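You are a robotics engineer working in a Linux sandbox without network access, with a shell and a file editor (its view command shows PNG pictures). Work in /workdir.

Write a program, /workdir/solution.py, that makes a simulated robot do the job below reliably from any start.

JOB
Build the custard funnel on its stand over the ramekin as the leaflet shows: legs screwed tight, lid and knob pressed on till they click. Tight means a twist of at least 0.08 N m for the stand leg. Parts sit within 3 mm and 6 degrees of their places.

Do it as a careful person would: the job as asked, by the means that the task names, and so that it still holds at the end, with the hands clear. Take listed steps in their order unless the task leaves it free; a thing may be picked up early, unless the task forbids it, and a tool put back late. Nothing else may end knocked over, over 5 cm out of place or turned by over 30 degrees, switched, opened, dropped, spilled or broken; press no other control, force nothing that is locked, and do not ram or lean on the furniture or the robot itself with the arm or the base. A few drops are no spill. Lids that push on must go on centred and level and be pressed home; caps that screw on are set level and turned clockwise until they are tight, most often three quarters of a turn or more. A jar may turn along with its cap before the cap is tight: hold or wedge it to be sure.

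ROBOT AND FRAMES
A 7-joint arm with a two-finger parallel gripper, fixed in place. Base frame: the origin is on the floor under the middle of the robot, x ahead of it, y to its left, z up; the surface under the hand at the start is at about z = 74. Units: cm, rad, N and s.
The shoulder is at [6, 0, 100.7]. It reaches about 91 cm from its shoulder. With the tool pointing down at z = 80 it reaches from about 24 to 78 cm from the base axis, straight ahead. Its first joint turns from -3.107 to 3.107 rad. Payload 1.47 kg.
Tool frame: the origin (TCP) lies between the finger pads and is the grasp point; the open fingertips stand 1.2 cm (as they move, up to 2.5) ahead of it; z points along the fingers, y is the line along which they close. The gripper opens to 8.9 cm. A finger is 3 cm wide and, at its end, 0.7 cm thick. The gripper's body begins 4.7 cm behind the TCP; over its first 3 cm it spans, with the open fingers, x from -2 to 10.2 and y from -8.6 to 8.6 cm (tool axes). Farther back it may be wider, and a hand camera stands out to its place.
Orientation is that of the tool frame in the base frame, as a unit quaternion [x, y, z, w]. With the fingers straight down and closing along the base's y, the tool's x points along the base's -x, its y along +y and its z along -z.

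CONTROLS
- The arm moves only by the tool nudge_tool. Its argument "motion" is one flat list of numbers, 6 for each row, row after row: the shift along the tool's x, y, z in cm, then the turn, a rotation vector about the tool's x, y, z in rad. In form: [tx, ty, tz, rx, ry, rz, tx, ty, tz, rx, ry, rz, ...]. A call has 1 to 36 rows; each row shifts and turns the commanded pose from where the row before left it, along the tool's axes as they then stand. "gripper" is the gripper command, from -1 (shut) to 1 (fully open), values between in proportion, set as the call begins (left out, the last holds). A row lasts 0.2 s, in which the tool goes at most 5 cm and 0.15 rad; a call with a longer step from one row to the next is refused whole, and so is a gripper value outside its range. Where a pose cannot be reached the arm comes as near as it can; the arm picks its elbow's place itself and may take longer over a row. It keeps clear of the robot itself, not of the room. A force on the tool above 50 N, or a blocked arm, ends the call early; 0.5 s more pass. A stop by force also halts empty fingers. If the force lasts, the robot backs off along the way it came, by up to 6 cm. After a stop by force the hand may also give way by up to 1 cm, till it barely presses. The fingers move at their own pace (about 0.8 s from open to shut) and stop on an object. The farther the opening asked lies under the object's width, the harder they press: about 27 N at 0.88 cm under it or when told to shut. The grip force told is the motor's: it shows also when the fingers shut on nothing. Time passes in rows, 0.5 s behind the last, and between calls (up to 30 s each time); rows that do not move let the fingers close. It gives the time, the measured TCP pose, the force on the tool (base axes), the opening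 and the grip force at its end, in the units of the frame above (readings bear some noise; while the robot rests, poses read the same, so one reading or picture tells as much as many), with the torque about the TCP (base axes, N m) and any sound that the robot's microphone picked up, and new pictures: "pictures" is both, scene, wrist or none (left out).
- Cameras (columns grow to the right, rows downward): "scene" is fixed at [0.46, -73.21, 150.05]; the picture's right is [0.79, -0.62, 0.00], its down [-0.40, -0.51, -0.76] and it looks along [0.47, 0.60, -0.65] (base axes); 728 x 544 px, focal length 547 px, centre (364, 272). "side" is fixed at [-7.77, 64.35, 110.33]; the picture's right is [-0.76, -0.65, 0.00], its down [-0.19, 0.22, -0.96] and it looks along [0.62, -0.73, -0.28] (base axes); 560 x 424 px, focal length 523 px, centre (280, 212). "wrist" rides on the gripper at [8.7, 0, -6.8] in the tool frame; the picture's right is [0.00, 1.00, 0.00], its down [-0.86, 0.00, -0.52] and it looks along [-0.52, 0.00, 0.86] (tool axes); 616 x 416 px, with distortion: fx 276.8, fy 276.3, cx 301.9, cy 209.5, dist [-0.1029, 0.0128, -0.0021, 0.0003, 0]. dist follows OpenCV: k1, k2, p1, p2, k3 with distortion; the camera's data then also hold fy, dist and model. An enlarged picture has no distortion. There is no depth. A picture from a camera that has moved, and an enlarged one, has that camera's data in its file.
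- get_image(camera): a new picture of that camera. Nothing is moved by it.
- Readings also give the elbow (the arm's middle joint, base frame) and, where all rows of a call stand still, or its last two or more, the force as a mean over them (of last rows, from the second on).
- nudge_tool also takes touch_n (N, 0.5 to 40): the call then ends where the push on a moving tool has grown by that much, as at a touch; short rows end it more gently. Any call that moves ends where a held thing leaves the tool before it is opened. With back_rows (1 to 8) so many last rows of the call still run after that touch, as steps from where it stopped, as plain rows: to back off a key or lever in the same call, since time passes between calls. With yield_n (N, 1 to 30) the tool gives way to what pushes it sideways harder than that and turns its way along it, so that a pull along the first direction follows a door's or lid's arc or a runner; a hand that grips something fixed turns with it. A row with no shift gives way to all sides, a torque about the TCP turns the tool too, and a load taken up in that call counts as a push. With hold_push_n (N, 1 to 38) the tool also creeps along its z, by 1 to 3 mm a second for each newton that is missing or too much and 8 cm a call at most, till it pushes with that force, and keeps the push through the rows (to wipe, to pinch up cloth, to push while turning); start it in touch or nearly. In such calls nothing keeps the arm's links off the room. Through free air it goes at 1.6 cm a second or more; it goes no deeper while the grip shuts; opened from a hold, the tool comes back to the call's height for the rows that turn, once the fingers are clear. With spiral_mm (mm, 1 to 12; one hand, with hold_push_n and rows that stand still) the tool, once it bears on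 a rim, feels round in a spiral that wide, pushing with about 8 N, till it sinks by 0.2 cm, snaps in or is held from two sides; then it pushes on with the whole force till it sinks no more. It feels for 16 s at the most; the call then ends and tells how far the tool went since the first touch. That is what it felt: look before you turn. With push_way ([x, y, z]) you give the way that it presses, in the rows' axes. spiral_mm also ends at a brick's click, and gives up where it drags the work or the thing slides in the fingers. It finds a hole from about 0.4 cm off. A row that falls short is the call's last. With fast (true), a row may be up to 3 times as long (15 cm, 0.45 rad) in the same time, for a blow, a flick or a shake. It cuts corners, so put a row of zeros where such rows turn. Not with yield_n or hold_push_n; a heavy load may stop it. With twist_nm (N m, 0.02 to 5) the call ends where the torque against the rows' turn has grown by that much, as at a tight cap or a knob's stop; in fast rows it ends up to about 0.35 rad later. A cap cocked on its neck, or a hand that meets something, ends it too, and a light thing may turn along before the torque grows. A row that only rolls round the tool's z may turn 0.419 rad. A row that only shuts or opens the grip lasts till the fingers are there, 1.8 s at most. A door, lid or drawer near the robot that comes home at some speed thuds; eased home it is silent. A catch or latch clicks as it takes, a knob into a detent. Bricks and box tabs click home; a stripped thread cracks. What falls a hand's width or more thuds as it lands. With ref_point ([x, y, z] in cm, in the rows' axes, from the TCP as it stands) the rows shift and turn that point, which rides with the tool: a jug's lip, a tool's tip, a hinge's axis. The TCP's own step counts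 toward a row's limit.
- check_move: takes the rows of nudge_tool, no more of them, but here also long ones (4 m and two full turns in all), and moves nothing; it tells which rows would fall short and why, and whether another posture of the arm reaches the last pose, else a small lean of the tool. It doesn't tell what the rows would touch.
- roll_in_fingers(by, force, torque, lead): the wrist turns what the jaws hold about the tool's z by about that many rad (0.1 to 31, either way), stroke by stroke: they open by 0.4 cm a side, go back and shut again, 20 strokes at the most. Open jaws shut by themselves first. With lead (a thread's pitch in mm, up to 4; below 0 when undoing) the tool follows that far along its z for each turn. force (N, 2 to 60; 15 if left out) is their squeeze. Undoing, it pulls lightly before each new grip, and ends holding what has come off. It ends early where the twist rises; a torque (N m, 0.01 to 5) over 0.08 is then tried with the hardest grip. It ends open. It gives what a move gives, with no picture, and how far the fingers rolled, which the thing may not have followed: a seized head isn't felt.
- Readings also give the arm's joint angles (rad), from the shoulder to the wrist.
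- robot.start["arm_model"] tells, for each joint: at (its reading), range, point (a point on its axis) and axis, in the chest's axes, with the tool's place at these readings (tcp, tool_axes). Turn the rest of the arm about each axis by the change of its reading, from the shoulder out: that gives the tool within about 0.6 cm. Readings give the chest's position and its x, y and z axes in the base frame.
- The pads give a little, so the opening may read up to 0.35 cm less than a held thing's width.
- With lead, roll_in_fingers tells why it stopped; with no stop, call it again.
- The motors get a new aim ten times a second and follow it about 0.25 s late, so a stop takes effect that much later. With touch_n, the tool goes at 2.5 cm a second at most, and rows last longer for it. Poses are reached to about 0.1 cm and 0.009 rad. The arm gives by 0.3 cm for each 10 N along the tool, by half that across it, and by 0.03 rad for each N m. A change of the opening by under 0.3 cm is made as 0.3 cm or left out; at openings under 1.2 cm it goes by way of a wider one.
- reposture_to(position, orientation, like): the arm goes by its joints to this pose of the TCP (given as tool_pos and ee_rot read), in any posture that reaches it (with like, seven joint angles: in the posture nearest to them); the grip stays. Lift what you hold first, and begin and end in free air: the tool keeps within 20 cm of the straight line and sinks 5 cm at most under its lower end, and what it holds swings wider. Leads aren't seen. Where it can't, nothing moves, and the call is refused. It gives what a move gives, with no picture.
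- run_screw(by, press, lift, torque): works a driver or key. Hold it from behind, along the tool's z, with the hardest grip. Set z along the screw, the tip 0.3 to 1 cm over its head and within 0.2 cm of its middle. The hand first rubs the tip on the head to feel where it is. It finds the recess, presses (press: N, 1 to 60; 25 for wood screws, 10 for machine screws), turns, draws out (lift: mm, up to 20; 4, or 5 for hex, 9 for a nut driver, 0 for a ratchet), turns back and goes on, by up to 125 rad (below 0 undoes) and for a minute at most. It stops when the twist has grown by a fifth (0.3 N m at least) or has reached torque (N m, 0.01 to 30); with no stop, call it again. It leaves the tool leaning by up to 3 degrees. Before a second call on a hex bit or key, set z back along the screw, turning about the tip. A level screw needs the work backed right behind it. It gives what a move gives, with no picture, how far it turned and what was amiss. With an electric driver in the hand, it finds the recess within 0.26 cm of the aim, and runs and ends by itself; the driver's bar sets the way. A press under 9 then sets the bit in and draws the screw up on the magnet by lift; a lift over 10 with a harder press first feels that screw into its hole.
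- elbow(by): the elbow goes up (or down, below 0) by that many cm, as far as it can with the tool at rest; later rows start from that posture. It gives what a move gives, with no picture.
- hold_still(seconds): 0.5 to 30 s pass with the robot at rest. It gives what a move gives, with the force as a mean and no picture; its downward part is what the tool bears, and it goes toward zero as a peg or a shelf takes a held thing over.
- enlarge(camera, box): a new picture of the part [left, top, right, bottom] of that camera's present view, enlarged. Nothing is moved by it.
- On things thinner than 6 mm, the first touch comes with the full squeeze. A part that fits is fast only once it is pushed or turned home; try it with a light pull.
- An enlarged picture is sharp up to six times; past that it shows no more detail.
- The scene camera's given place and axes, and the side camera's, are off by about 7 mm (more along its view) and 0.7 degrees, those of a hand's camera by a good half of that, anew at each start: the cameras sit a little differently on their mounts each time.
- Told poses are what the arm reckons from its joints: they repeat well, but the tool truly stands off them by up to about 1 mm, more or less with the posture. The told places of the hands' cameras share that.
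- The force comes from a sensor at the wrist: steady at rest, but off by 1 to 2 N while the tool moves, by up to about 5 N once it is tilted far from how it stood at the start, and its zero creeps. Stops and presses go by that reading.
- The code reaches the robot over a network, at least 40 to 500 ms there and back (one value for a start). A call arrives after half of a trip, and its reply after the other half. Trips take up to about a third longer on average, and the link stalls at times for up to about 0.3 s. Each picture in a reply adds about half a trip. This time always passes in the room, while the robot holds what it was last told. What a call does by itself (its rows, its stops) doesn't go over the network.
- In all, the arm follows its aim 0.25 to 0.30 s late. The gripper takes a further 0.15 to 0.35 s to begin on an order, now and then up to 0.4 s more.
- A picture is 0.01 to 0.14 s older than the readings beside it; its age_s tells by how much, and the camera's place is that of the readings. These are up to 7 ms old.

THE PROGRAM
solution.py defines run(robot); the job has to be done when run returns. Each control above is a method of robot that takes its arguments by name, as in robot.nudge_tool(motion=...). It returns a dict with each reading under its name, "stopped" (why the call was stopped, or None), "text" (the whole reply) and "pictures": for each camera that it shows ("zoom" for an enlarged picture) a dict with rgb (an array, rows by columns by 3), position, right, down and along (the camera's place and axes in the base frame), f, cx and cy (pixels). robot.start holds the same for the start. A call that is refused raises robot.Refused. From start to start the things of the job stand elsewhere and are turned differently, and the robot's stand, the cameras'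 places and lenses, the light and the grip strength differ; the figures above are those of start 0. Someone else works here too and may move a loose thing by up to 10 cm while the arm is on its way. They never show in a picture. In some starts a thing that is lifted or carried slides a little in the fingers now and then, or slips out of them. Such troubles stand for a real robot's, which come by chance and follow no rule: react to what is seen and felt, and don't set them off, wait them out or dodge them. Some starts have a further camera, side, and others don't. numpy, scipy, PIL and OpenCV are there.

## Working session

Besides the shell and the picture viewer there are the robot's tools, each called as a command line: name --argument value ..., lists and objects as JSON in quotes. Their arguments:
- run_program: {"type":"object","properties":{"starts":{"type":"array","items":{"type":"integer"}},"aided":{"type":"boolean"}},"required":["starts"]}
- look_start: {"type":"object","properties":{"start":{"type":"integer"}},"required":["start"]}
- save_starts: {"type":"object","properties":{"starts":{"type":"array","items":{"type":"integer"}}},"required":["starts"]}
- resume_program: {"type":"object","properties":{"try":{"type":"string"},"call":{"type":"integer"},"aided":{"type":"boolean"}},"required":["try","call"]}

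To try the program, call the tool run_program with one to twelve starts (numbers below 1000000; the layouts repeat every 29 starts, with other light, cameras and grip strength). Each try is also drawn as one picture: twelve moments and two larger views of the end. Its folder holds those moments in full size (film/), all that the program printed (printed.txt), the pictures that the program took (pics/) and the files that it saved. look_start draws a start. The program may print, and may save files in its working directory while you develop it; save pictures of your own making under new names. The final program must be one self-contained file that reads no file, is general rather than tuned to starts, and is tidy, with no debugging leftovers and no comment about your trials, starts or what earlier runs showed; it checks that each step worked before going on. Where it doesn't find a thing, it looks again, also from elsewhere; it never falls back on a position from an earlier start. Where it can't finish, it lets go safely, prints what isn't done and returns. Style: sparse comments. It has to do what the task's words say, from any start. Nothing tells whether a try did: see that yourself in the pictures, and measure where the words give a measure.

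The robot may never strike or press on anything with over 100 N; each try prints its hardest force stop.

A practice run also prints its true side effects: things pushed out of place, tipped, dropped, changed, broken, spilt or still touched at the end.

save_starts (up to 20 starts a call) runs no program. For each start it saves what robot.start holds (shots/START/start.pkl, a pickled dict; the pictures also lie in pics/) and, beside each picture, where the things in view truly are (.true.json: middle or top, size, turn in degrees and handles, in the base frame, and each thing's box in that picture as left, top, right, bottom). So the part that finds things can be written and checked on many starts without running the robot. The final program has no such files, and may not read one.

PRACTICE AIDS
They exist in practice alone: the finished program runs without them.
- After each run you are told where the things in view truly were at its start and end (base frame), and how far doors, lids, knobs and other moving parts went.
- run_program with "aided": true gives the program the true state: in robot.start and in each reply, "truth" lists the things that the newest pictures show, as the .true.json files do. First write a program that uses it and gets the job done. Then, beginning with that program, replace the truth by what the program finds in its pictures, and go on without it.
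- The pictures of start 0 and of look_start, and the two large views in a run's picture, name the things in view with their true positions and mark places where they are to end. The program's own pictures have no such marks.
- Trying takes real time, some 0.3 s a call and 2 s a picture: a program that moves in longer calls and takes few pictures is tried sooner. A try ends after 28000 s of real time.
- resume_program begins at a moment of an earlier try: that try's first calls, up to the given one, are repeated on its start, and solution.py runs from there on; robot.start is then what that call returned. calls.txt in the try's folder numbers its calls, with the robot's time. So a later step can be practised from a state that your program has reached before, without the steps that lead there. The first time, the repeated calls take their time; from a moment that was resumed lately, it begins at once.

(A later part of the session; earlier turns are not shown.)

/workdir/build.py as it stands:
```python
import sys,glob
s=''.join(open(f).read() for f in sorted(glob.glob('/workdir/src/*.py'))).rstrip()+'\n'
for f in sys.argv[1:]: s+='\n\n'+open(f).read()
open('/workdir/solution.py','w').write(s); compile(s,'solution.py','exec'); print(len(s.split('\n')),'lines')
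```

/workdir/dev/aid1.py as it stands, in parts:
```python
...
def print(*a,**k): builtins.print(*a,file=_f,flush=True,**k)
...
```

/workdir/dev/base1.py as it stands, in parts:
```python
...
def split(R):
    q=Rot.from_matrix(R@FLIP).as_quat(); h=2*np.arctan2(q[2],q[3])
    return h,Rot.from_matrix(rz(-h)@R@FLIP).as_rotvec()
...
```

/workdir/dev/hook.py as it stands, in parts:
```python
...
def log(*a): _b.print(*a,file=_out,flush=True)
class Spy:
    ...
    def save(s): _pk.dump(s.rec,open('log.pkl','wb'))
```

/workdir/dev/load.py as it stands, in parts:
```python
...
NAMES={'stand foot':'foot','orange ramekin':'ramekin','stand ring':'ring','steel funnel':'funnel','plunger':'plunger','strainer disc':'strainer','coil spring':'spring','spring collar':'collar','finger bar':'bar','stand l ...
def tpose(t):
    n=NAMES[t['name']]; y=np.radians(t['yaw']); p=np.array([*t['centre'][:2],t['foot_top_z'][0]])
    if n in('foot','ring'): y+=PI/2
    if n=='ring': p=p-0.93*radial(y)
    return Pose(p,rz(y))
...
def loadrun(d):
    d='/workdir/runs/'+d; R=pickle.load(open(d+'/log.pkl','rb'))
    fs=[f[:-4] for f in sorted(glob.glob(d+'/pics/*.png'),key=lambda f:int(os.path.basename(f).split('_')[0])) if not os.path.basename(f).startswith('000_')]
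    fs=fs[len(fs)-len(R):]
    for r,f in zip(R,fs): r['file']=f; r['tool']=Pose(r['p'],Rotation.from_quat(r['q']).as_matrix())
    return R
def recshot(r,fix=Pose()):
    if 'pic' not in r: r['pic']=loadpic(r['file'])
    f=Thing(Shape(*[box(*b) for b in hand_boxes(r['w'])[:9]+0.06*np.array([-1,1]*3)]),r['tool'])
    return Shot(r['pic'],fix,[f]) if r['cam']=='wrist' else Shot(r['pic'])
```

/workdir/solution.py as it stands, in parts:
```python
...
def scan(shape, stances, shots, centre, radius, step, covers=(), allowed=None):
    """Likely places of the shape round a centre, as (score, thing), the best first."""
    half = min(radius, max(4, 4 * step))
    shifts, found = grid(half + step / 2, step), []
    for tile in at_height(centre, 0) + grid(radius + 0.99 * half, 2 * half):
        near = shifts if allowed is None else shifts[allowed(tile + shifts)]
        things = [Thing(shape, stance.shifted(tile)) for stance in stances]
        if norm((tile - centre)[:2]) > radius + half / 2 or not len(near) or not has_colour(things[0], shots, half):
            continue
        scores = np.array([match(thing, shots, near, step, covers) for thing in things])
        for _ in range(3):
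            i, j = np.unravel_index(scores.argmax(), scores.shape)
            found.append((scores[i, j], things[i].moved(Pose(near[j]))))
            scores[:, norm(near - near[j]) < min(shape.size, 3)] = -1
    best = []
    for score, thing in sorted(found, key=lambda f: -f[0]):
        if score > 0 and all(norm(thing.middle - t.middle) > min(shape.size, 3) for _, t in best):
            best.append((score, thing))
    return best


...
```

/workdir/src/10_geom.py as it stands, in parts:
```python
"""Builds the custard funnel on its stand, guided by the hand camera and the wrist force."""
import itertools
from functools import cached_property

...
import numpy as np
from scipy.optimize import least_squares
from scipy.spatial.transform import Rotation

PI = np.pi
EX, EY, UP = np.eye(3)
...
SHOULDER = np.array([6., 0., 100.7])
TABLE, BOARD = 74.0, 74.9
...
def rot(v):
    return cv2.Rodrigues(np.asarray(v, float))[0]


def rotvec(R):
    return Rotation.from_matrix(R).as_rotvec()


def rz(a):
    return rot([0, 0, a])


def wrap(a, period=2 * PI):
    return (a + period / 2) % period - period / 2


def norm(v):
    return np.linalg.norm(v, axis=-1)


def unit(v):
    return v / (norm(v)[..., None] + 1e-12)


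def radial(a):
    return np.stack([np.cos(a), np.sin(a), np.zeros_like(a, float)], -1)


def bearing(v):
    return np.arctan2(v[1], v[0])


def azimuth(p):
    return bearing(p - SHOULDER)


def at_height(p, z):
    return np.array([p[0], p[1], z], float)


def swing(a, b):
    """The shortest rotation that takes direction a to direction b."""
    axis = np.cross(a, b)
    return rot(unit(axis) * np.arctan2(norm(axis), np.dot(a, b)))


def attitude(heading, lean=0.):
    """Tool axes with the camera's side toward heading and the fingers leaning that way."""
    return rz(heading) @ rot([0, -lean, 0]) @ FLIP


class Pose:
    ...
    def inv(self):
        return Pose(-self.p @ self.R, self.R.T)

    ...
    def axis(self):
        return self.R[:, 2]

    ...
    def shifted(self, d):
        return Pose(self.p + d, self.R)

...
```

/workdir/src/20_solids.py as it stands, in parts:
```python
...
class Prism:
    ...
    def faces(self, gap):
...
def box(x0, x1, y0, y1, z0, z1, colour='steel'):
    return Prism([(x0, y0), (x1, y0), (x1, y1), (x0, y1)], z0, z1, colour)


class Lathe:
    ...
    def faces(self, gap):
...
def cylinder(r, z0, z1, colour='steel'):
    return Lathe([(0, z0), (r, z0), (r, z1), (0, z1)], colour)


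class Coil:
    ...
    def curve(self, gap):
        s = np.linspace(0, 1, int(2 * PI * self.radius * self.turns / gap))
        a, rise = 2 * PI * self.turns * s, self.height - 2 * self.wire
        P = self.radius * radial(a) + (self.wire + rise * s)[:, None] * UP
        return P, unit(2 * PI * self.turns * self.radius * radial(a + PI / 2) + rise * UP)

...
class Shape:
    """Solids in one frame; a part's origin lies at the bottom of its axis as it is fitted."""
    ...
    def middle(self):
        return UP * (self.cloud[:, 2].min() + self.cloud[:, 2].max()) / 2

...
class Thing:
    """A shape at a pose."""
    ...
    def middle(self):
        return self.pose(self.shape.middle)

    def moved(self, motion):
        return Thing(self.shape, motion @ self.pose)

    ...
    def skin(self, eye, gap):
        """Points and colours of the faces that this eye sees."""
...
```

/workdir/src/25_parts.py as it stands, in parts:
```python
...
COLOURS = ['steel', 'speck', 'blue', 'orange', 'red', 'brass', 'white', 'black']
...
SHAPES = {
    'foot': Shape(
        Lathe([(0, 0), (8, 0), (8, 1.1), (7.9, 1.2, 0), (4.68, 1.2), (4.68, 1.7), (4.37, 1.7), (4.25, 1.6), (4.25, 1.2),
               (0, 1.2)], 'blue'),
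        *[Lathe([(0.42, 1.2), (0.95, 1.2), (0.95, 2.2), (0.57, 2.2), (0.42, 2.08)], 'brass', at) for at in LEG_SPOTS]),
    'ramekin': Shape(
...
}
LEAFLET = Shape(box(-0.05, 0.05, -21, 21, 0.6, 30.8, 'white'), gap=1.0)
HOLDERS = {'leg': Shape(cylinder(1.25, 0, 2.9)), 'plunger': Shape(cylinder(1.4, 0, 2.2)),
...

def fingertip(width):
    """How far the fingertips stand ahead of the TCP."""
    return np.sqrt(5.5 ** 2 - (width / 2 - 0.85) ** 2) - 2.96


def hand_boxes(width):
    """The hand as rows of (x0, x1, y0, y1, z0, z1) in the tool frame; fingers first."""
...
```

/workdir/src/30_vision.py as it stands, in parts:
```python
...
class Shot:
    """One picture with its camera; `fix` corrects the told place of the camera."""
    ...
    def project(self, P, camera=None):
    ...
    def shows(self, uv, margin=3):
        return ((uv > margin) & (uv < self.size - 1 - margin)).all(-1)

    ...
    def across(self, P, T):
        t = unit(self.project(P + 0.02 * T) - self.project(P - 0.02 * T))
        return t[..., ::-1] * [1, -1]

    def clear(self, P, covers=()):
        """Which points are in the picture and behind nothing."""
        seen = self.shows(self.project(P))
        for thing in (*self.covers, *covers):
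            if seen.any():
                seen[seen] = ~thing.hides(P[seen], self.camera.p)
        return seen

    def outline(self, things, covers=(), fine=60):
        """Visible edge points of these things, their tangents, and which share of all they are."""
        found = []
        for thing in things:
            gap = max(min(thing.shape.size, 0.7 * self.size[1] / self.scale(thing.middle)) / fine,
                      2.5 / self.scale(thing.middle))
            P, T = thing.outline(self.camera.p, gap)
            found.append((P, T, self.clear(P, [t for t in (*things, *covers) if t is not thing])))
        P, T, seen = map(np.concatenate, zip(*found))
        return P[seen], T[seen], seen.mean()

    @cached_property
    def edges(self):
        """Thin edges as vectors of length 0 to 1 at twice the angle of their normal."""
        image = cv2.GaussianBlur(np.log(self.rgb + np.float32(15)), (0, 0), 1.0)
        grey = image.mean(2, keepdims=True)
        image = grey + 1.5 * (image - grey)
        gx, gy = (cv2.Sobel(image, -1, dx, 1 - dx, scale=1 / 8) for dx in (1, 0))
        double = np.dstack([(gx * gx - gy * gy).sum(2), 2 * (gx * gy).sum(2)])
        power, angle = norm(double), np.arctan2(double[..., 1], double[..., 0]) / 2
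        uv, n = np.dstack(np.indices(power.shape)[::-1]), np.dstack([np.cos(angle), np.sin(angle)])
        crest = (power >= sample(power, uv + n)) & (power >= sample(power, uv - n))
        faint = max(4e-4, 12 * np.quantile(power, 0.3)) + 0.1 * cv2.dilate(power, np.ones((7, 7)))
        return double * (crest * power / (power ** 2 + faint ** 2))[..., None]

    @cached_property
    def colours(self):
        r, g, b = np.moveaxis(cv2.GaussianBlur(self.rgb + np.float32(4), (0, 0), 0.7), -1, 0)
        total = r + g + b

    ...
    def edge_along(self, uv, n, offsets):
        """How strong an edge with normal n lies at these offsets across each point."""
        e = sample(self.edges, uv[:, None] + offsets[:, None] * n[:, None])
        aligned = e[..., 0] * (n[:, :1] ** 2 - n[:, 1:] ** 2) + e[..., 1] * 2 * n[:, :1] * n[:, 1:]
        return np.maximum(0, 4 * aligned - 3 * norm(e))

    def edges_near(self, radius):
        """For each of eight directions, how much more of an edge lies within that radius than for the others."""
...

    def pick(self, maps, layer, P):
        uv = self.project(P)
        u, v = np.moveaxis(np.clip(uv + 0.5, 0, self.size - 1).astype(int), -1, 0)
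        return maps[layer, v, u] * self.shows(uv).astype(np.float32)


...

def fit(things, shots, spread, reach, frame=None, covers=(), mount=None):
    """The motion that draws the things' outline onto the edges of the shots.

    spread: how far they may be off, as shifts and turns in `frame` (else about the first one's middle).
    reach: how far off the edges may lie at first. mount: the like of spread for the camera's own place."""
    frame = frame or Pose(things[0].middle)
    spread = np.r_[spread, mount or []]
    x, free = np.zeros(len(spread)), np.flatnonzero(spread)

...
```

```bash
cd /workdir && python3 - <<'E'
s=open('src/25_parts.py').read()
a=s.index("LEAFLET = "); b=s.index("def fingertip")
s=s[:a]+'''SPECK = Shape(cylinder(0.6, 0, 3.2, 'speck'))
LEAFLET = Shape(box(-0.05, 0.05, -21, 21, 0.6, 30.8, 'white'), gap=0.8)
TRAY = Shape(box(-16, 16, -15, 15, 0, BOARD - TABLE))
HOLDERS = {'leg': Shape(cylinder(1.25, 0, 2.9)), 'plunger': Shape(cylinder(1.4, 0, 2.2)),
           'funnel': Shape(cylinder(3.9, -0.3, 4.4))}
STAND_TRAY = {'leg 1': (11.5, -0.5, 1), 'leg 2': (11.5, 5.5, 1), 'leg 3': (11.5, 11.5, 1), 'ring': (-3.5, 6.5, 1.9),
              'funnel': (4, -8.8, 1.2)}
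VALVE_TRAY = {'plunger': (11.5, 11, 1), 'collar': (11.5, -2, 1.7), 'bar': (3, 0, 1.7)}
STEPS = ['ramekin', 'leg 1', 'leg 2', 'leg 3', 'ring', 'funnel', 'plunger', 'strainer', 'spring', 'collar', 'lid', 'bar',
         'knob']

# seat, entry: heights over the foot's underside, when home and when just clear of what it goes onto.
# slack: how far over its seat a light push may end. drop: how far over it the part may be let go.
# period: the turn after which it looks the same (0 if round). lying: its tilt when it has fallen over.
Kind = namedtuple('Kind', 'seat entry slack drop period lying')
KINDS = {'foot': Kind(0, 0, 0, 0, 2 * PI / 3, None),
         'ramekin': Kind(1.2, 2.7, 0.3, 0, 0, None),
         'leg': Kind(1.4, 3.0, 0.7, 0, PI / 3, PI / 2),
         'ring': Kind(15.4, 17.6, 0.4, 0, 2 * PI / 3, None),
         'funnel': Kind(7.0, 10.6, 0.35, 0, 0, 1.0),
         'plunger': Kind(7.2, 10.5, 0.4, 0, 0, 1.62),
         'strainer': Kind(14.2, 22.9, 0.4, 1.0, 0, None),
         'spring': Kind(14.1, 22.9, 0.4, 6.0, 0, PI / 2),
         'collar': Kind(17.3, 22.9, 0.4, 3.6, 0, None),
         'lid': Kind(17.5, 22.4, 0.55, 0.4, 0, None),
         'bar': Kind(19.9, 22.9, 0.35, 0.4, PI, None),
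         'knob': Kind(20.9, 22.9, 0.5, 0.6, 0, 1.35)}

# The pads meet the part at (radius, height) and reach up to depth past there, but not below floor.
Grip = namedtuple('Grip', 'radius height depth floor width opening')
GRIPS = {'ramekin': Grip(3.98, 4.3, 2.9, 1.0, 0.55, 3.0),
         'leg': Grip(0, 12.5, 1.5, 0, 1.4, 3.2),
         'ring': Grip(6.06, 0.4, 0.8, -1, 3.2, 5.2),
         'funnel': Grip(4.26, 10.7, 1.05, 9.63, 0.5, 2.6),
         'plunger': Grip(0, 13.6, 1.5, 0, 0.6, 3.0),
         'strainer': Grip(0, 2.7, 1.1, 1.1, 3.0, 4.8),
         'spring': Grip(0, 2.2, 0.7, -2, 1.2, 3.0),
         'collar': Grip(0, 0.4, 0.55, -2, 1.75, 3.4),
         'lid': Grip(0, 1.8, 0.7, 1.1, 2.6, 4.4),
         'bar': Grip(0, 0.5, 0.42, 0.08, 1.8, 3.6),
         'knob': Grip(0, 1.9, 0.9, -2, 2.6, 4.4)}


def kind_of(name):
    return name.split()[0]


def stance(shape, level, tilt=0., yaw=0.):
    """The pose of a shape that rests on this level with its middle over the origin."""
    R = rz(yaw) @ rot([0, tilt, 0])
    return Pose(at_height(-R @ shape.middle, level - (shape.cloud @ R[2]).min()), R)


def stances(kind, levels, step, fallen=False):
    shape, period, lying = SHAPES[kind], KINDS[kind].period, KINDS[kind].lying

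    def turns(span, lever):
        return np.linspace(0, span, int(span * lever / (1.6 * step)) + 1, endpoint=False)

    found = [stance(shape, level, 0, a) for level in levels for a in turns(period, norm(shape.cloud[:, :2]).max())]
    if fallen and lying:
        span = PI if kind == 'spring' else 2 * PI
        found += [stance(shape, level, lying, a) for level in (TABLE, BOARD) for a in turns(span, shape.size / 2)]
    return found


'''+s[b:]
open('src/25_parts.py','w').write(s)

s=open('src/10_geom.py').read()
s=s.replace("import itertools\nfrom functools","from collections import namedtuple\nfrom functools").replace("from scipy.optimize import least_squares\n","")
open('src/10_geom.py','w').write(s)

s=open('src/30_vision.py').read()
a=s.index("    def outline(self, things"); b=s.index("    @cached_property\n    def edges")
s=s[:a]+'''    def outline(self, things, covers=()):
        """Visible edge points of these things, their tangents, and which share of all they are."""
        found = []
        for thing in things:
            scale = self.scale(thing.middle)
            P, T = thing.outline(self.camera.p, max(min(thing.shape.size, 300 / scale) / 60, 2.5 / scale))
            found.append((P, T, self.clear(P, [t for t in (*things, *covers) if t is not thing])))
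        P, T, seen = map(np.concatenate, zip(*found))
        return P[seen], T[seen], seen.mean()

    def free_of(self, things):
        """A mask of the pixels that show none of these things."""
        free = np.ones(self.rgb.shape[:2], np.uint8)
        for thing in (*self.covers, *things):
            for P in thing.shape.clouds:
                hull = cv2.convexHull(np.clip(self.project(thing.pose(P)), -2000, 2000).astype(np.int32))
                cv2.polylines(cv2.fillConvexPoly(free, hull, 0), [hull], True, 0, 3)
        return cv2.rectangle(free, (0, 0), tuple(int(v) - 1 for v in self.size), 0, 3)

'''+s[b:]
a=s.index("    def pick(self"); b=s.index("def fit(")
s=s[:a]+'''    def pixels(self, P):
        return np.moveaxis(np.clip(self.project(P) + 0.5, 0, self.size - 1).astype(int), -1, 0)[::-1]


def rate(things, shots, covers=()):
    """Which share of the visible outline lies on edges, in the worst of the shots."""
    shares = []
    for shot in shots:
        P, T, _ = shot.outline(things, covers)
        if len(P) >= 15:
            width = max(1.5, 0.05 * shot.scale(P.mean(0)))
            found = shot.edge_along(shot.project(P), shot.across(P, T), np.linspace(-width, width, 9)).max(1)
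            shares.append(found.sum() / (len(P) + 10))
    return min(shares, default=0)


'''+s[b:]
open('src/30_vision.py','w').write(s)

s=open('src/20_solids.py').read()
a=s.index("    @cached_property\n    def cloud"); b=s.index("    @cached_property\n    def middle")
s=s[:a]+'''    @cached_property
    def clouds(self):
        eyes = np.array([[1e3, 1, 1e3], [-1e3, -1, -1e3]])
        return [np.concatenate([P for eye in eyes for P, _ in s.edges(eye, 1.5 * self.gap)] +
                               [P for P, _ in s.faces(2 * self.gap)]) for s in self.solids]

    @cached_property
    def cloud(self):
        return np.concatenate(self.clouds)

'''+s[b:]
open('src/20_solids.py','w').write(s)
E
cat > src/35_search.py <<'E'
def thinned(count, *arrays):
    pick = np.linspace(0, len(arrays[0]) - 1, min(count, len(arrays[0]))).astype(int)
    return [a[pick] for a in arrays]


def grid(radius, step):
    line = step * np.arange(-int(radius / step), int(radius / step) + 1)
    return np.array([(x, y, 0) for x in line for y in line])


def match(thing, views, shifts, step):
    """How well the thing agrees with the views at each of these shifts, to within about a step."""
    total, weight = 0, 0.4
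    for shot, free in views:
        gap = thing.shape.size / 12
        P, T = thinned(70, *thing.outline(shot.camera.p, gap / 2.5))
        n = shot.across(P, T)
        layer = np.round(np.arctan2(n[:, 1], n[:, 0]) / PI * 8).astype(int) % 8
        radius = int(np.clip(0.6 * step * shot.scale(thing.middle) + 0.5, 1, 25))
        v, u = shot.pixels(P + shifts[:, None])
        total = total + (shot.edges_near(radius)[layer, v, u] * free[v, u]).mean(1, dtype=float)
        weight = weight + free[v, u].mean(1)
        P, colour = thing.skin(shot.camera.p, gap)
        if colour.any():
            P, colour = thinned(30, P[colour > 0], colour[colour > 0])
            v, u = shot.pixels(P + shifts[:, None])
            total = total + 0.5 * (shot.colours[colour, v, u] * free[v, u]).mean(1)
    return total / weight


def has_colour(thing, views, radius):
    colour = COLOURS.index(thing.shape.solids[0].colour)
    P = thing.pose.p + grid(radius, 0.5) + min(thing.shape.middle[2], 3) * UP
    found = [(shot.colours[colour] * free)[tuple(shot.pixels(P))] for shot, free in views]
    return not colour or np.sort(np.sum(found, 0))[-3] > 0.3 * min(2, len(views))


def scan(shape, poses, shots, centre, radius, step, known=(), allowed=None):
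    """Likely places of the shape round a centre, as (score, thing), the best first."""
    half, apart = min(radius, max(4, 4 * step)), np.clip(shape.size / 3, 1.5, 3)
    shifts, found = grid(half + step / 2, step), []
    views = [(shot, shot.free_of(known)) for shot in shots]
    for tile in at_height(centre, 0) + grid(radius + 0.99 * half, 2 * half):
        near = shifts if allowed is None else shifts[allowed(tile + shifts)]
        things = [Thing(shape, pose.shifted(tile)) for pose in poses]
        facing = [v for v in views if v[0].shows(v[0].project(things[0].middle), -half * v[0].scale(things[0].middle))]
        if norm((tile - centre)[:2]) > radius + half / 2 or not len(near) or not facing:
            continue
        if radius <= half or has_colour(things[0], facing, half):
            scores = np.array([match(thing, facing, near, step) for thing in things])
            for _ in range(3):
                i, j = np.unravel_index(scores.argmax(), scores.shape)
                found.append((scores[i, j], things[i].moved(Pose(near[j]))))
                scores[:, norm(near - near[j]) < apart] = -1
    best = []
    for score, thing in sorted(found, key=lambda f: -f[0]):
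        if score > 0 and all(norm(thing.middle - t.middle) > apart for _, t in best):
            best.append((score, thing))
    return best


E
cat > src/40_arm.py <<'E'
# ---------------------------------------------------------------- the arm

class Trouble(Exception):
    """A step went otherwise than planned."""


def polar(pose):
    """A tool pose as radius, azimuth, height, heading from the azimuth, and swing off the vertical."""
    tip = swing(-UP, pose.axis)
    a, heading = azimuth(pose.p), bearing((tip.T @ pose.R)[:, 0])
    return np.r_[norm((pose.p - SHOULDER)[:2]), a, pose.p[2], wrap(heading - a), rotvec(tip) @ rz(a)]


def from_polar(q):
    return Pose(at_height(SHOULDER + q[0] * radial(q[1]), q[2]), rz(q[1]) @ rot(q[4:]) @ attitude(q[3]))


def lean_of(pose):
    return PI - pose.tilt


def wrist_of(pose):
    flange = pose.p - 24.7 * pose.axis
    inward = SHOULDER + 15 * UP - flange
    return flange + 7.6 * unit(inward - inward @ pose.axis * pose.axis) - SHOULDER


def reachable(pose, heading=2.5):
    wrist = wrist_of(pose)
    return norm(wrist) < 63.3 and norm(wrist[:2]) > 12.5 + 8 * norm(pose.axis[:2]) and abs(polar(pose)[3]) < heading


def within_reach(pose):
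    while norm(wrist_of(pose)) > 63.5:
        pose = pose.shifted(-0.3 * radial(azimuth(pose.p)))
    return pose


def steps_along(curve, stride=4.0):
    """Poses along curve(0..1) that lie at most a row apart, with a soft start and end."""
    poses = [curve(s) for s in np.linspace(0, 1, 17)]
    rows = max(max(norm(b.p - a.p) / stride, norm(rotvec(a.R.T @ b.R)) / 0.13) for a, b in zip(poses, poses[1:]))
    n = int(16 * rows) + 1
    marks = np.arange(1, n + 1) if n < 3 else np.r_[0.4, np.arange(1, n), n - 0.4, n]
    return [curve(s) for s in marks / n]


def straight(a, b, stride=4.0):
    w = rotvec(a.R.T @ b.R)
    return steps_along(lambda s: Pose(a.p + s * (b.p - a.p), a.R @ rot(s * w)), stride)


def gap_to(boxes, tool, cloud):
    """The least distance between the boxes of the hand and these points."""
    q = tool.inv(cloud[norm(cloud - tool.p) < 30])[:, None]
    return np.maximum(boxes[:, 0::2] - q, q - boxes[:, 1::2]).max(2).min(initial=9)


class Arm:
    def __init__(self, robot):
        self.robot, self.fix = robot, Pose()
        self.read(robot.start)
        self.lens = Shot(robot.get_image(camera='wrist')['pictures']['wrist'])
        self.mount = self.tool.inv @ self.lens.told

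    def read(self, reply):
        self.tool = Pose(reply['tool_pos'], Rotation.from_quat(reply['ee_rot']).as_matrix())
        self.width, self.roll = reply['width'], reply['joint angles'][6]
        self.force, self.torque = np.array(reply['wrist_force']), np.array(reply['ft_torque'])
        self.stopped, self.text = reply.get('stopped'), reply.get('text', '')

    def rows(self, rows, **options):
        """True if nothing stopped them."""
        self.read(self.robot.nudge_tool(motion=np.ravel(rows).astype(float).tolist(), **options))
        return not self.stopped

    def follow(self, poses, width=None, **options):
        if width is not None:
            options['gripper'] = float(np.clip(width / 4.45 - 1, -1, 1))
        while poses:
            path = [self.tool]
            while poses and len(path) <= 36:
                a, b = path[-1], poses[0]
                if norm(b.p - a.p) > 4.9 or norm(rotvec(a.R.T @ b.R)) > 0.148:
                    poses = straight(a, b) + poses[1:]
                path, poses = path + poses[:1], poses[1:]
            if not self.rows([np.r_[a.inv(b.p), rotvec(a.R.T @ b.R)] for a, b in zip(path, path[1:])], **options):
                return False
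        return True

    def line(self, pose, stride=4.0, **options):
        return self.follow(straight(self.tool, pose, stride), **options)

    def rise(self, by, **options):
        return self.line(within_reach(self.tool.shifted(by * UP)), **options)

    def grip(self, width):
        self.follow([self.tool], width)

    def rest(self):
        self.rows(np.zeros((3, 6)))

    def swing_between(self, start, goal):
        """The way round the shoulder, which keeps the wrist off its stops."""
        a, b = polar(start), polar(goal)
        a[3] = wrap(a[3] + self.roll) - self.roll
        return steps_along(lambda s: from_polar(a + s * (b - a)))

    def fingers(self):
        boxes = hand_boxes(self.width)[:9] + 0.05 * np.array([-1, 1] * 3)
        return Thing(Shape(*[box(*b) for b in boxes], gap=0.8), self.tool)

    def shoot(self, things=(), margin=0.5):
        """A picture of the hand camera, enlarged on these things if there are any."""
        size, frame = self.lens.size, None
        if things:
            P = np.concatenate([t.cloud + d for t in things for d in margin * np.r_[np.eye(3), -np.eye(3)]])
            uv = np.clip(self.lens.project(P, self.tool @ self.mount @ self.fix), 0, size)
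            half = size * np.clip((np.ptp(uv, axis=0) / size).max() / 2, 1 / 12, 0.5)
            centre = np.clip((uv.min(0) + uv.max(0)) / 2, half, size - half)
            frame = np.r_[centre - half, centre + half].round().astype(int).tolist()
        if frame and frame[2] - frame[0] < 0.85 * size[0]:
            picture = self.robot.enlarge(camera='wrist', box=frame)['pictures']['zoom']
        else:
            picture = self.robot.get_image(camera='wrist')['pictures']['wrist']
        return Shot(picture, self.fix, [self.fingers()])


E
cat > src/50_bench.py <<'E'
# ---------------------------------------------------------------- what is where, and the ways between

PLANAR = np.array([1, 1, 0, 0, 0, 0.15])


class Bench:
    def __init__(self, robot):
        self.robot, self.arm = robot, Arm(robot)
        self.leaflet, self.trays, self.holders = None, [], {}
        self.loose, self.stand = {}, {}
        self.held = None

    @property
    def foot(self):
        return self.stand['foot']

    def parts(self, but=None):
        return [t for name, t in {**self.loose, **self.stand}.items() if name != but]

    def obstacles(self, but=None):
        return [t for t in (*self.parts(but), *self.holders.values(), *self.trays, self.leaflet) if t]

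    def covers(self, thing):
        """What may hide this thing."""
        near = [t for t in (*self.parts(), *self.holders.values()) if t is not thing
                and norm((t.middle - thing.middle)[:2]) < 14]
        return near + ([self.held.moved(self.arm.tool)] if self.held else [])

    def boxes(self, width=None):
        boxes = hand_boxes(self.arm.width if width is None else width)
        if self.held:
            boxes = np.r_[boxes, [np.c_[self.held.cloud.min(0), self.held.cloud.max(0)].ravel()]]
        return boxes

    def hang(self, tool):
        """How far the hand and what it holds reach below the TCP."""
        boxes = self.boxes()
        corners = np.minimum(boxes[:, 0::2] * tool.R[2], boxes[:, 1::2] * tool.R[2])
        return -corners.sum(1).min()

    def is_clear(self, poses, margin, things=None):
        cloud = np.concatenate([np.zeros((0, 3))] + [t.cloud for t in (self.obstacles() if things is None else things)])
        boxes = self.boxes()
        return all(gap_to(boxes, pose, cloud) > margin for pose in poses)

    def travel(self, goal, width=None):
        """Goes to a pose: straight if that is near and free, else over everything."""
        arm, here = self.arm, self.arm.tool
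        path = straight(here, goal)
        near = norm((goal.p - here.p)[:2]) < 20 and abs(polar(goal)[3] - polar(here)[3]) < 1.2
        if not (near and self.is_clear(path[:-1], 1.2)):
            top = max([t.cloud[:, 2].max() for t in self.parts()] + [90.5 if len(self.stand) < 7 else 0])
            for extra in (2, 6, 10, 14):
                a, b = (Pose(at_height(q.p, max(q.p[2], top + extra + self.hang(q))), q.R) for q in (here, goal))
                over = [within_reach(q) for q in arm.swing_between(a, b)]
                if self.is_clear(over, 1.8):
                    break
            path = (straight(here, a) if a.p[2] > here.p[2] else []) + over + (straight(b, goal) if b.p[2] > goal.p[2] else [])
        if not arm.follow([within_reach(q) for q in path], width):
            raise Trouble(f'the way was cut short: {arm.stopped}')

    def viewpoints(self, thing, R, margin=2., sides=(-1, 1)):
        """Poses with these tool axes that show a thing from the left and from the right."""
        if abs(polar(self.arm.tool)[1] - azimuth(thing.middle)) < 1:
            sides = sorted(sides, key=lambda s: s * R[:, 1] @ (self.arm.tool.p - thing.middle))
        for side in sides:
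            for distance in np.arange(max(15, 1.1 * thing.shape.size + 2.5 * margin + 5), 60, 1.5):
                pose = within_reach(Pose(thing.middle - R @ (self.arm.mount.p + distance * unit(
                    np.array([-0.3, 0.38 * side, 1]))), R))
                if pose.p[2] - self.hang(pose) > 80.5 and self.is_clear([pose], 2.5):
                    break
            yield pose

    def look_at(self, things, R, margin=2., width=None):
        shots = []
        for pose in self.viewpoints(things[0], R, margin):
            self.travel(pose, width)
            shots.append(self.arm.shoot(things, margin))
        return shots

    def sweep(self, middle, offsets=(-0.62, -0.2, 0.2, 0.62), radius=47):
        """Wide pictures from high over the table."""
        shots = []
        for a in sorted(middle + np.array(offsets), reverse=bool(azimuth(self.arm.tool.p) > middle)):
            self.travel(Pose(at_height(SHOULDER + radius * radial(a), 109), attitude(a, 0.45)))
            shots.append(self.arm.shoot())
        return shots

    def on_table(self, P):
        distance = norm((P - SHOULDER)[:, :2])
        if self.leaflet is None:
            return distance > 22
        q = self.leaflet.pose.inv(P + TABLE * UP)
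        return (distance > 19) & (distance < 90) & ((q[:, 0] < 0) | (abs(q[:, 1]) > 21))

    def levels(self, name):
        spot = {**STAND_TRAY, **VALVE_TRAY}.get(name)
        return [TABLE] if name == 'foot' else [BOARD, TABLE] + ([TABLE + spot[2]] if spot else [])

    def candidates(self, name, shots, centre, radius, fallen=False):
        """Rough places of a part in wide pictures."""
        kind = kind_of(name)
        shape = SPECK if kind == 'spring' else SHAPES[kind]
        step = 0.3 if kind in ('leg', 'plunger') else np.clip(shape.size / 16, 0.3, 1)
        poses = stances(kind, self.levels(name), 1.5 * step, fallen)
        found = scan(shape, poses, shots, centre, radius, step, self.parts(name), self.on_table)
        return [(score, Thing(SHAPES[kind], thing.pose)) for score, thing in found]

    # ---- the first look round

    def spot_foot(self):
        arm = self.arm
        arm.line(within_reach(Pose(at_height(arm.tool.p, 109), arm.tool.R)))
        for look in (lambda: [Shot(self.robot.get_image(camera='scene')['pictures']['scene'])],
                     lambda: self.sweep(azimuth(arm.tool.p), (-0.3, 0.3)),
                     lambda: self.sweep(azimuth(arm.tool.p) / 2, (-0.5, 0, 0.5), 42)):
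            for score, foot in self.candidates('foot', look(), SHOULDER, 70)[:1]:
                if score > 0.48:
                    return foot
        raise Trouble('the foot is not to be seen')

    def calibrate(self):
        """Finds how the hand camera truly sits, from views all round the foot."""
        arm, shots = self.arm, []
        for heading, z, x, y in ((0, 102, -4, 9), (0, 94, 0, -8), (2.1, 94, -5, 0), (2.1, 102, 3, -9),
                                 (-2.1, 102, -5, -6), (-2.1, 94, 2, 7)):
            R = attitude(azimuth(self.foot.middle) + heading)
            pose = within_reach(Pose(at_height(self.foot.middle, z) + R @ [x, y, 0], R))
            while not self.is_clear([pose], 2.5):
                pose = within_reach(pose.shifted(2 * UP))
            self.travel(pose)
            shots.append(arm.shoot([self.foot], 1.2))
        for reach in (0.9, 0.15):
            motion, fix = fit([self.foot], shots, 2 * PLANAR, reach, mount=[0.5] * 3 + [0.01] * 3)
            self.stand['foot'], arm.fix = self.foot.moved(motion), arm.fix @ fix
            for shot in shots:
                shot.camera = shot.told @ arm.fix
        return rate([self.foot], shots) > 0.35

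    def find_leaflet(self, shots):
        a = azimuth(self.foot.middle)
        poses = [Pose(TABLE * UP, rz(a + d) @ rot([0, 0.533, 0])) for d in np.arange(-0.9, 0.91, 0.1)]
        for score, leaflet in scan(LEAFLET, poses, shots, self.foot.middle + 20 * radial(a), 20, 1.5)[:1]:
            if score > 0.5:
                self.leaflet = leaflet.moved(fit([leaflet], shots, 2 * PLANAR, 1.5))

    def find_trays(self, shots):
        """The two boards, and from them the parts that stand in holders."""
        ahead = self.leaflet.pose.yaw if self.leaflet else azimuth(self.foot.middle)
        poses = [Pose(TABLE * UP, rz(ahead + d)) for d in np.arange(-0.42, 0.43, 0.07)]
        for side in (-1, 1):
            centre = self.foot.middle + 28 * side * radial(ahead + PI / 2)
            for score, tray in scan(TRAY, poses, shots, centre, 14, 1.0, [self.foot])[:1]:
                if score > 0.2:
                    self.trays.append(tray.moved(fit([tray], shots, PLANAR, 0.8)))
        for score, ring in self.candidates('ring', shots, self.foot.middle, 42)[:1]:
            for tray in self.trays:
                spots = STAND_TRAY if norm(tray.middle - ring.middle) < 22 else VALVE_TRAY
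                for name, spot in spots.items():
                    kind = kind_of(name)
                    pose = tray.pose @ Pose(spot, rz(0 if kind == 'ring' else PI / 2))
                    self.loose[name] = Thing(SHAPES[kind], pose)
                    if kind in HOLDERS:
                        self.holders[name] = Thing(HOLDERS[kind], pose)

    def survey(self):
        for attempt in range(3):
            self.stand['foot'] = self.spot_foot()
            shots = self.sweep(azimuth(self.foot.middle))
            for score, foot in self.candidates('foot', shots, self.foot.middle, 12)[:1]:
                self.stand['foot'] = foot.moved(fit([foot], shots, PLANAR, 0.7))
            self.find_leaflet(shots)
            if self.calibrate():
                break
            self.arm.fix = Pose()
        else:
            raise Trouble('the hand camera could not be set by the foot')
        for shot in shots:
            shot.camera = shot.told @ self.arm.fix
        self.find_trays(shots)
        for name in ('lid', 'ramekin', 'strainer', 'knob', 'spring'):
            for score, thing in self.candidates(name, shots, self.foot.middle, 55, fallen=True)[:1]:
                self.loose[name] = thing


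E
cat > dev/r_survey.py <<'E'
def run(robot):
    robot=Spy(robot)
    try:
        t0=_time.process_time(); b=Bench(robot); b.survey()
        log('cpu',_time.process_time()-t0,'fix',b.arm.fix.p,np.degrees(rotvec(b.arm.fix.R)),'trays',len(b.trays))
        N={'stand foot':'foot','orange ramekin':'ramekin','stand ring':'ring','steel funnel':'funnel','plunger':'plunger','strainer disc':'strainer','coil spring':'spring','spring collar':'collar','finger bar':'bar','stand leg':'leg','funnel lid':'lid','plunger knob':'knob'}
        T={}
        for r in robot.rec:
            for t in r['truth'] or []:
                if t['name'] in N: T.setdefault(N[t['name']],[]).append(t['centre'])
        log('ERR',*['%s %.1f'%(n,norm(np.array(T[kind_of(n)])-t.middle).min()) for n,t in {**b.stand,**b.loose}.items()])
    except Exception: log(_tb.format_exc())
    finally: robot.save()
E
python3 build.py dev/hook.py dev/r_survey.py
cat > dev/t_scan.py <<'E'
exec(open('dev/load.py').read())
import time
for run in sys.argv[1:]:
    R=loadrun(run); shots=[recshot(r) for r in R if r['tag']=='wide']
    T={}
    for r in R:
        for t in r['truth']: T.setdefault(NAMES.get(t['name'],t['name']),[]).append(t)
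    b=Bench.__new__(Bench); b.leaflet,b.trays,b.holders,b.loose,b.held=None,[],{},{},None
    b.stand={'foot':Thing(SHAPES['foot'],tpose(T['foot'][0]))}
    t0=time.time(); b.find_leaflet(shots); t1=time.time(); b.find_trays(shots); t2=time.time()
    err=lambda n,t:norm(np.array([u['centre'] for u in T[kind_of(n)]])-t.middle).min()
    print(run,'%.1fs %.1fs'%(t1-t0,t2-t1),*['%s %.1f'%(n,err(n,t)) for n,t in b.loose.items()])
    for n in ('lid', 'ramekin', 'strainer', 'knob', 'spring'):
        t0=time.time(); c=b.candidates(n,shots,b.foot.middle,55,True); b.loose[n]=c[0][1]
        print('  %-8s'%n,' '.join('%.2f(%.1f)'%(s,err(n,t)) for s,t in c[:4]),' %.1fs'%(time.time()-t0))
E
python3 dev/t_scan.py 012_start3 012_start8 > /tmp/o1 2>&1 & cd /workdir; python3 dev/t_scan.py 012_start9 012_start12 > /tmp/o2 2>&1; wait; cat /tmp/o1 /tmp/o2
```

```text
1020 lines
012_start3 1.5s 7.8s plunger 0.7 collar 0.7 bar 0.6 leg 1 0.8 leg 2 0.8 leg 3 0.7 ring 0.9 funnel 0.8
  lid      0.93(0.7) 0.36(2.8) 0.34(2.6) 0.31(4.0)  0.6s
  ramekin  0.69(0.7) 0.19(2.8) 0.18(3.4) 0.15(5.7)  0.2s
  strainer 0.86(0.5) 0.40(46.1) 0.39(12.7) 0.38(43.1)  1.7s
  knob     0.55(0.7) 0.21(1.7) 0.16(1.1) 0.14(2.3)  1.6s
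  spring   0.37(94.2) 0.35(0.5) 0.35(43.6) 0.35(74.7)  8.5s
012_start8 1.2s 13.6s plunger 0.8 collar 0.8 bar 0.9 leg 1 0.9 leg 2 0.8 leg 3 0.9 ring 1.0 funnel 0.9
  lid      0.82(1.1) 0.38(3.6) 0.34(17.2) 0.33(3.0)  1.0s
  ramekin  0.60(0.9) 0.19(3.5) 0.17(3.9) 0.16(5.9)  0.2s
  strainer 0.80(1.0) 0.55(21.4) 0.53(23.1) 0.52(46.8)  3.4s
  knob     0.34(0.6) 0.34(1.8) 0.22(3.3) 0.17(22.9)  4.2s
  spring   0.44(76.3) 0.42(51.3) 0.34(49.7) 0.34(0.9)  8.5s
012_start9 1.2s 10.4s plunger 0.6 collar 0.7 bar 0.6 leg 1 0.5 leg 2 0.5 leg 3 0.5 ring 0.6 funnel 0.6
  lid      0.83(0.9) 0.32(81.1) 0.31(3.7) 0.29(3.8)  0.6s
  ramekin  0.77(0.3) 0.27(2.8) 0.21(3.3) 0.14(6.7)  0.3s
  strainer 0.92(0.5) 0.52(52.4) 0.42(40.6) 0.41(51.6)  2.2s
  knob     0.60(0.8) 0.38(2.3) 0.09(45.6)  0.9s
  spring   0.50(0.5) 0.43(32.4) 0.37(36.8) 0.36(34.6)  6.0s
012_start12 1.3s 6.2s plunger 0.1 collar 0.1 bar 0.2 leg 1 0.2 leg 2 0.2 leg 3 0.2 ring 0.9 funnel 0.2
  lid      0.96(0.1) 0.39(3.2) 0.29(3.5) 0.28(3.9)  0.5s
  ramekin  0.65(0.3) 0.28(2.8) 0.28(5.1) 0.25(3.9)  0.2s
  strainer 0.92(0.3) 0.47(51.2) 0.45(58.9) 0.45(55.9)  1.8s
  knob     0.53(0.1) 0.31(1.9) 0.19(9.2) 0.14(1.6)  2.0s
  spring   0.57(0.1) 0.47(73.2) 0.39(73.8) 0.32(1.8)  7.1s
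```

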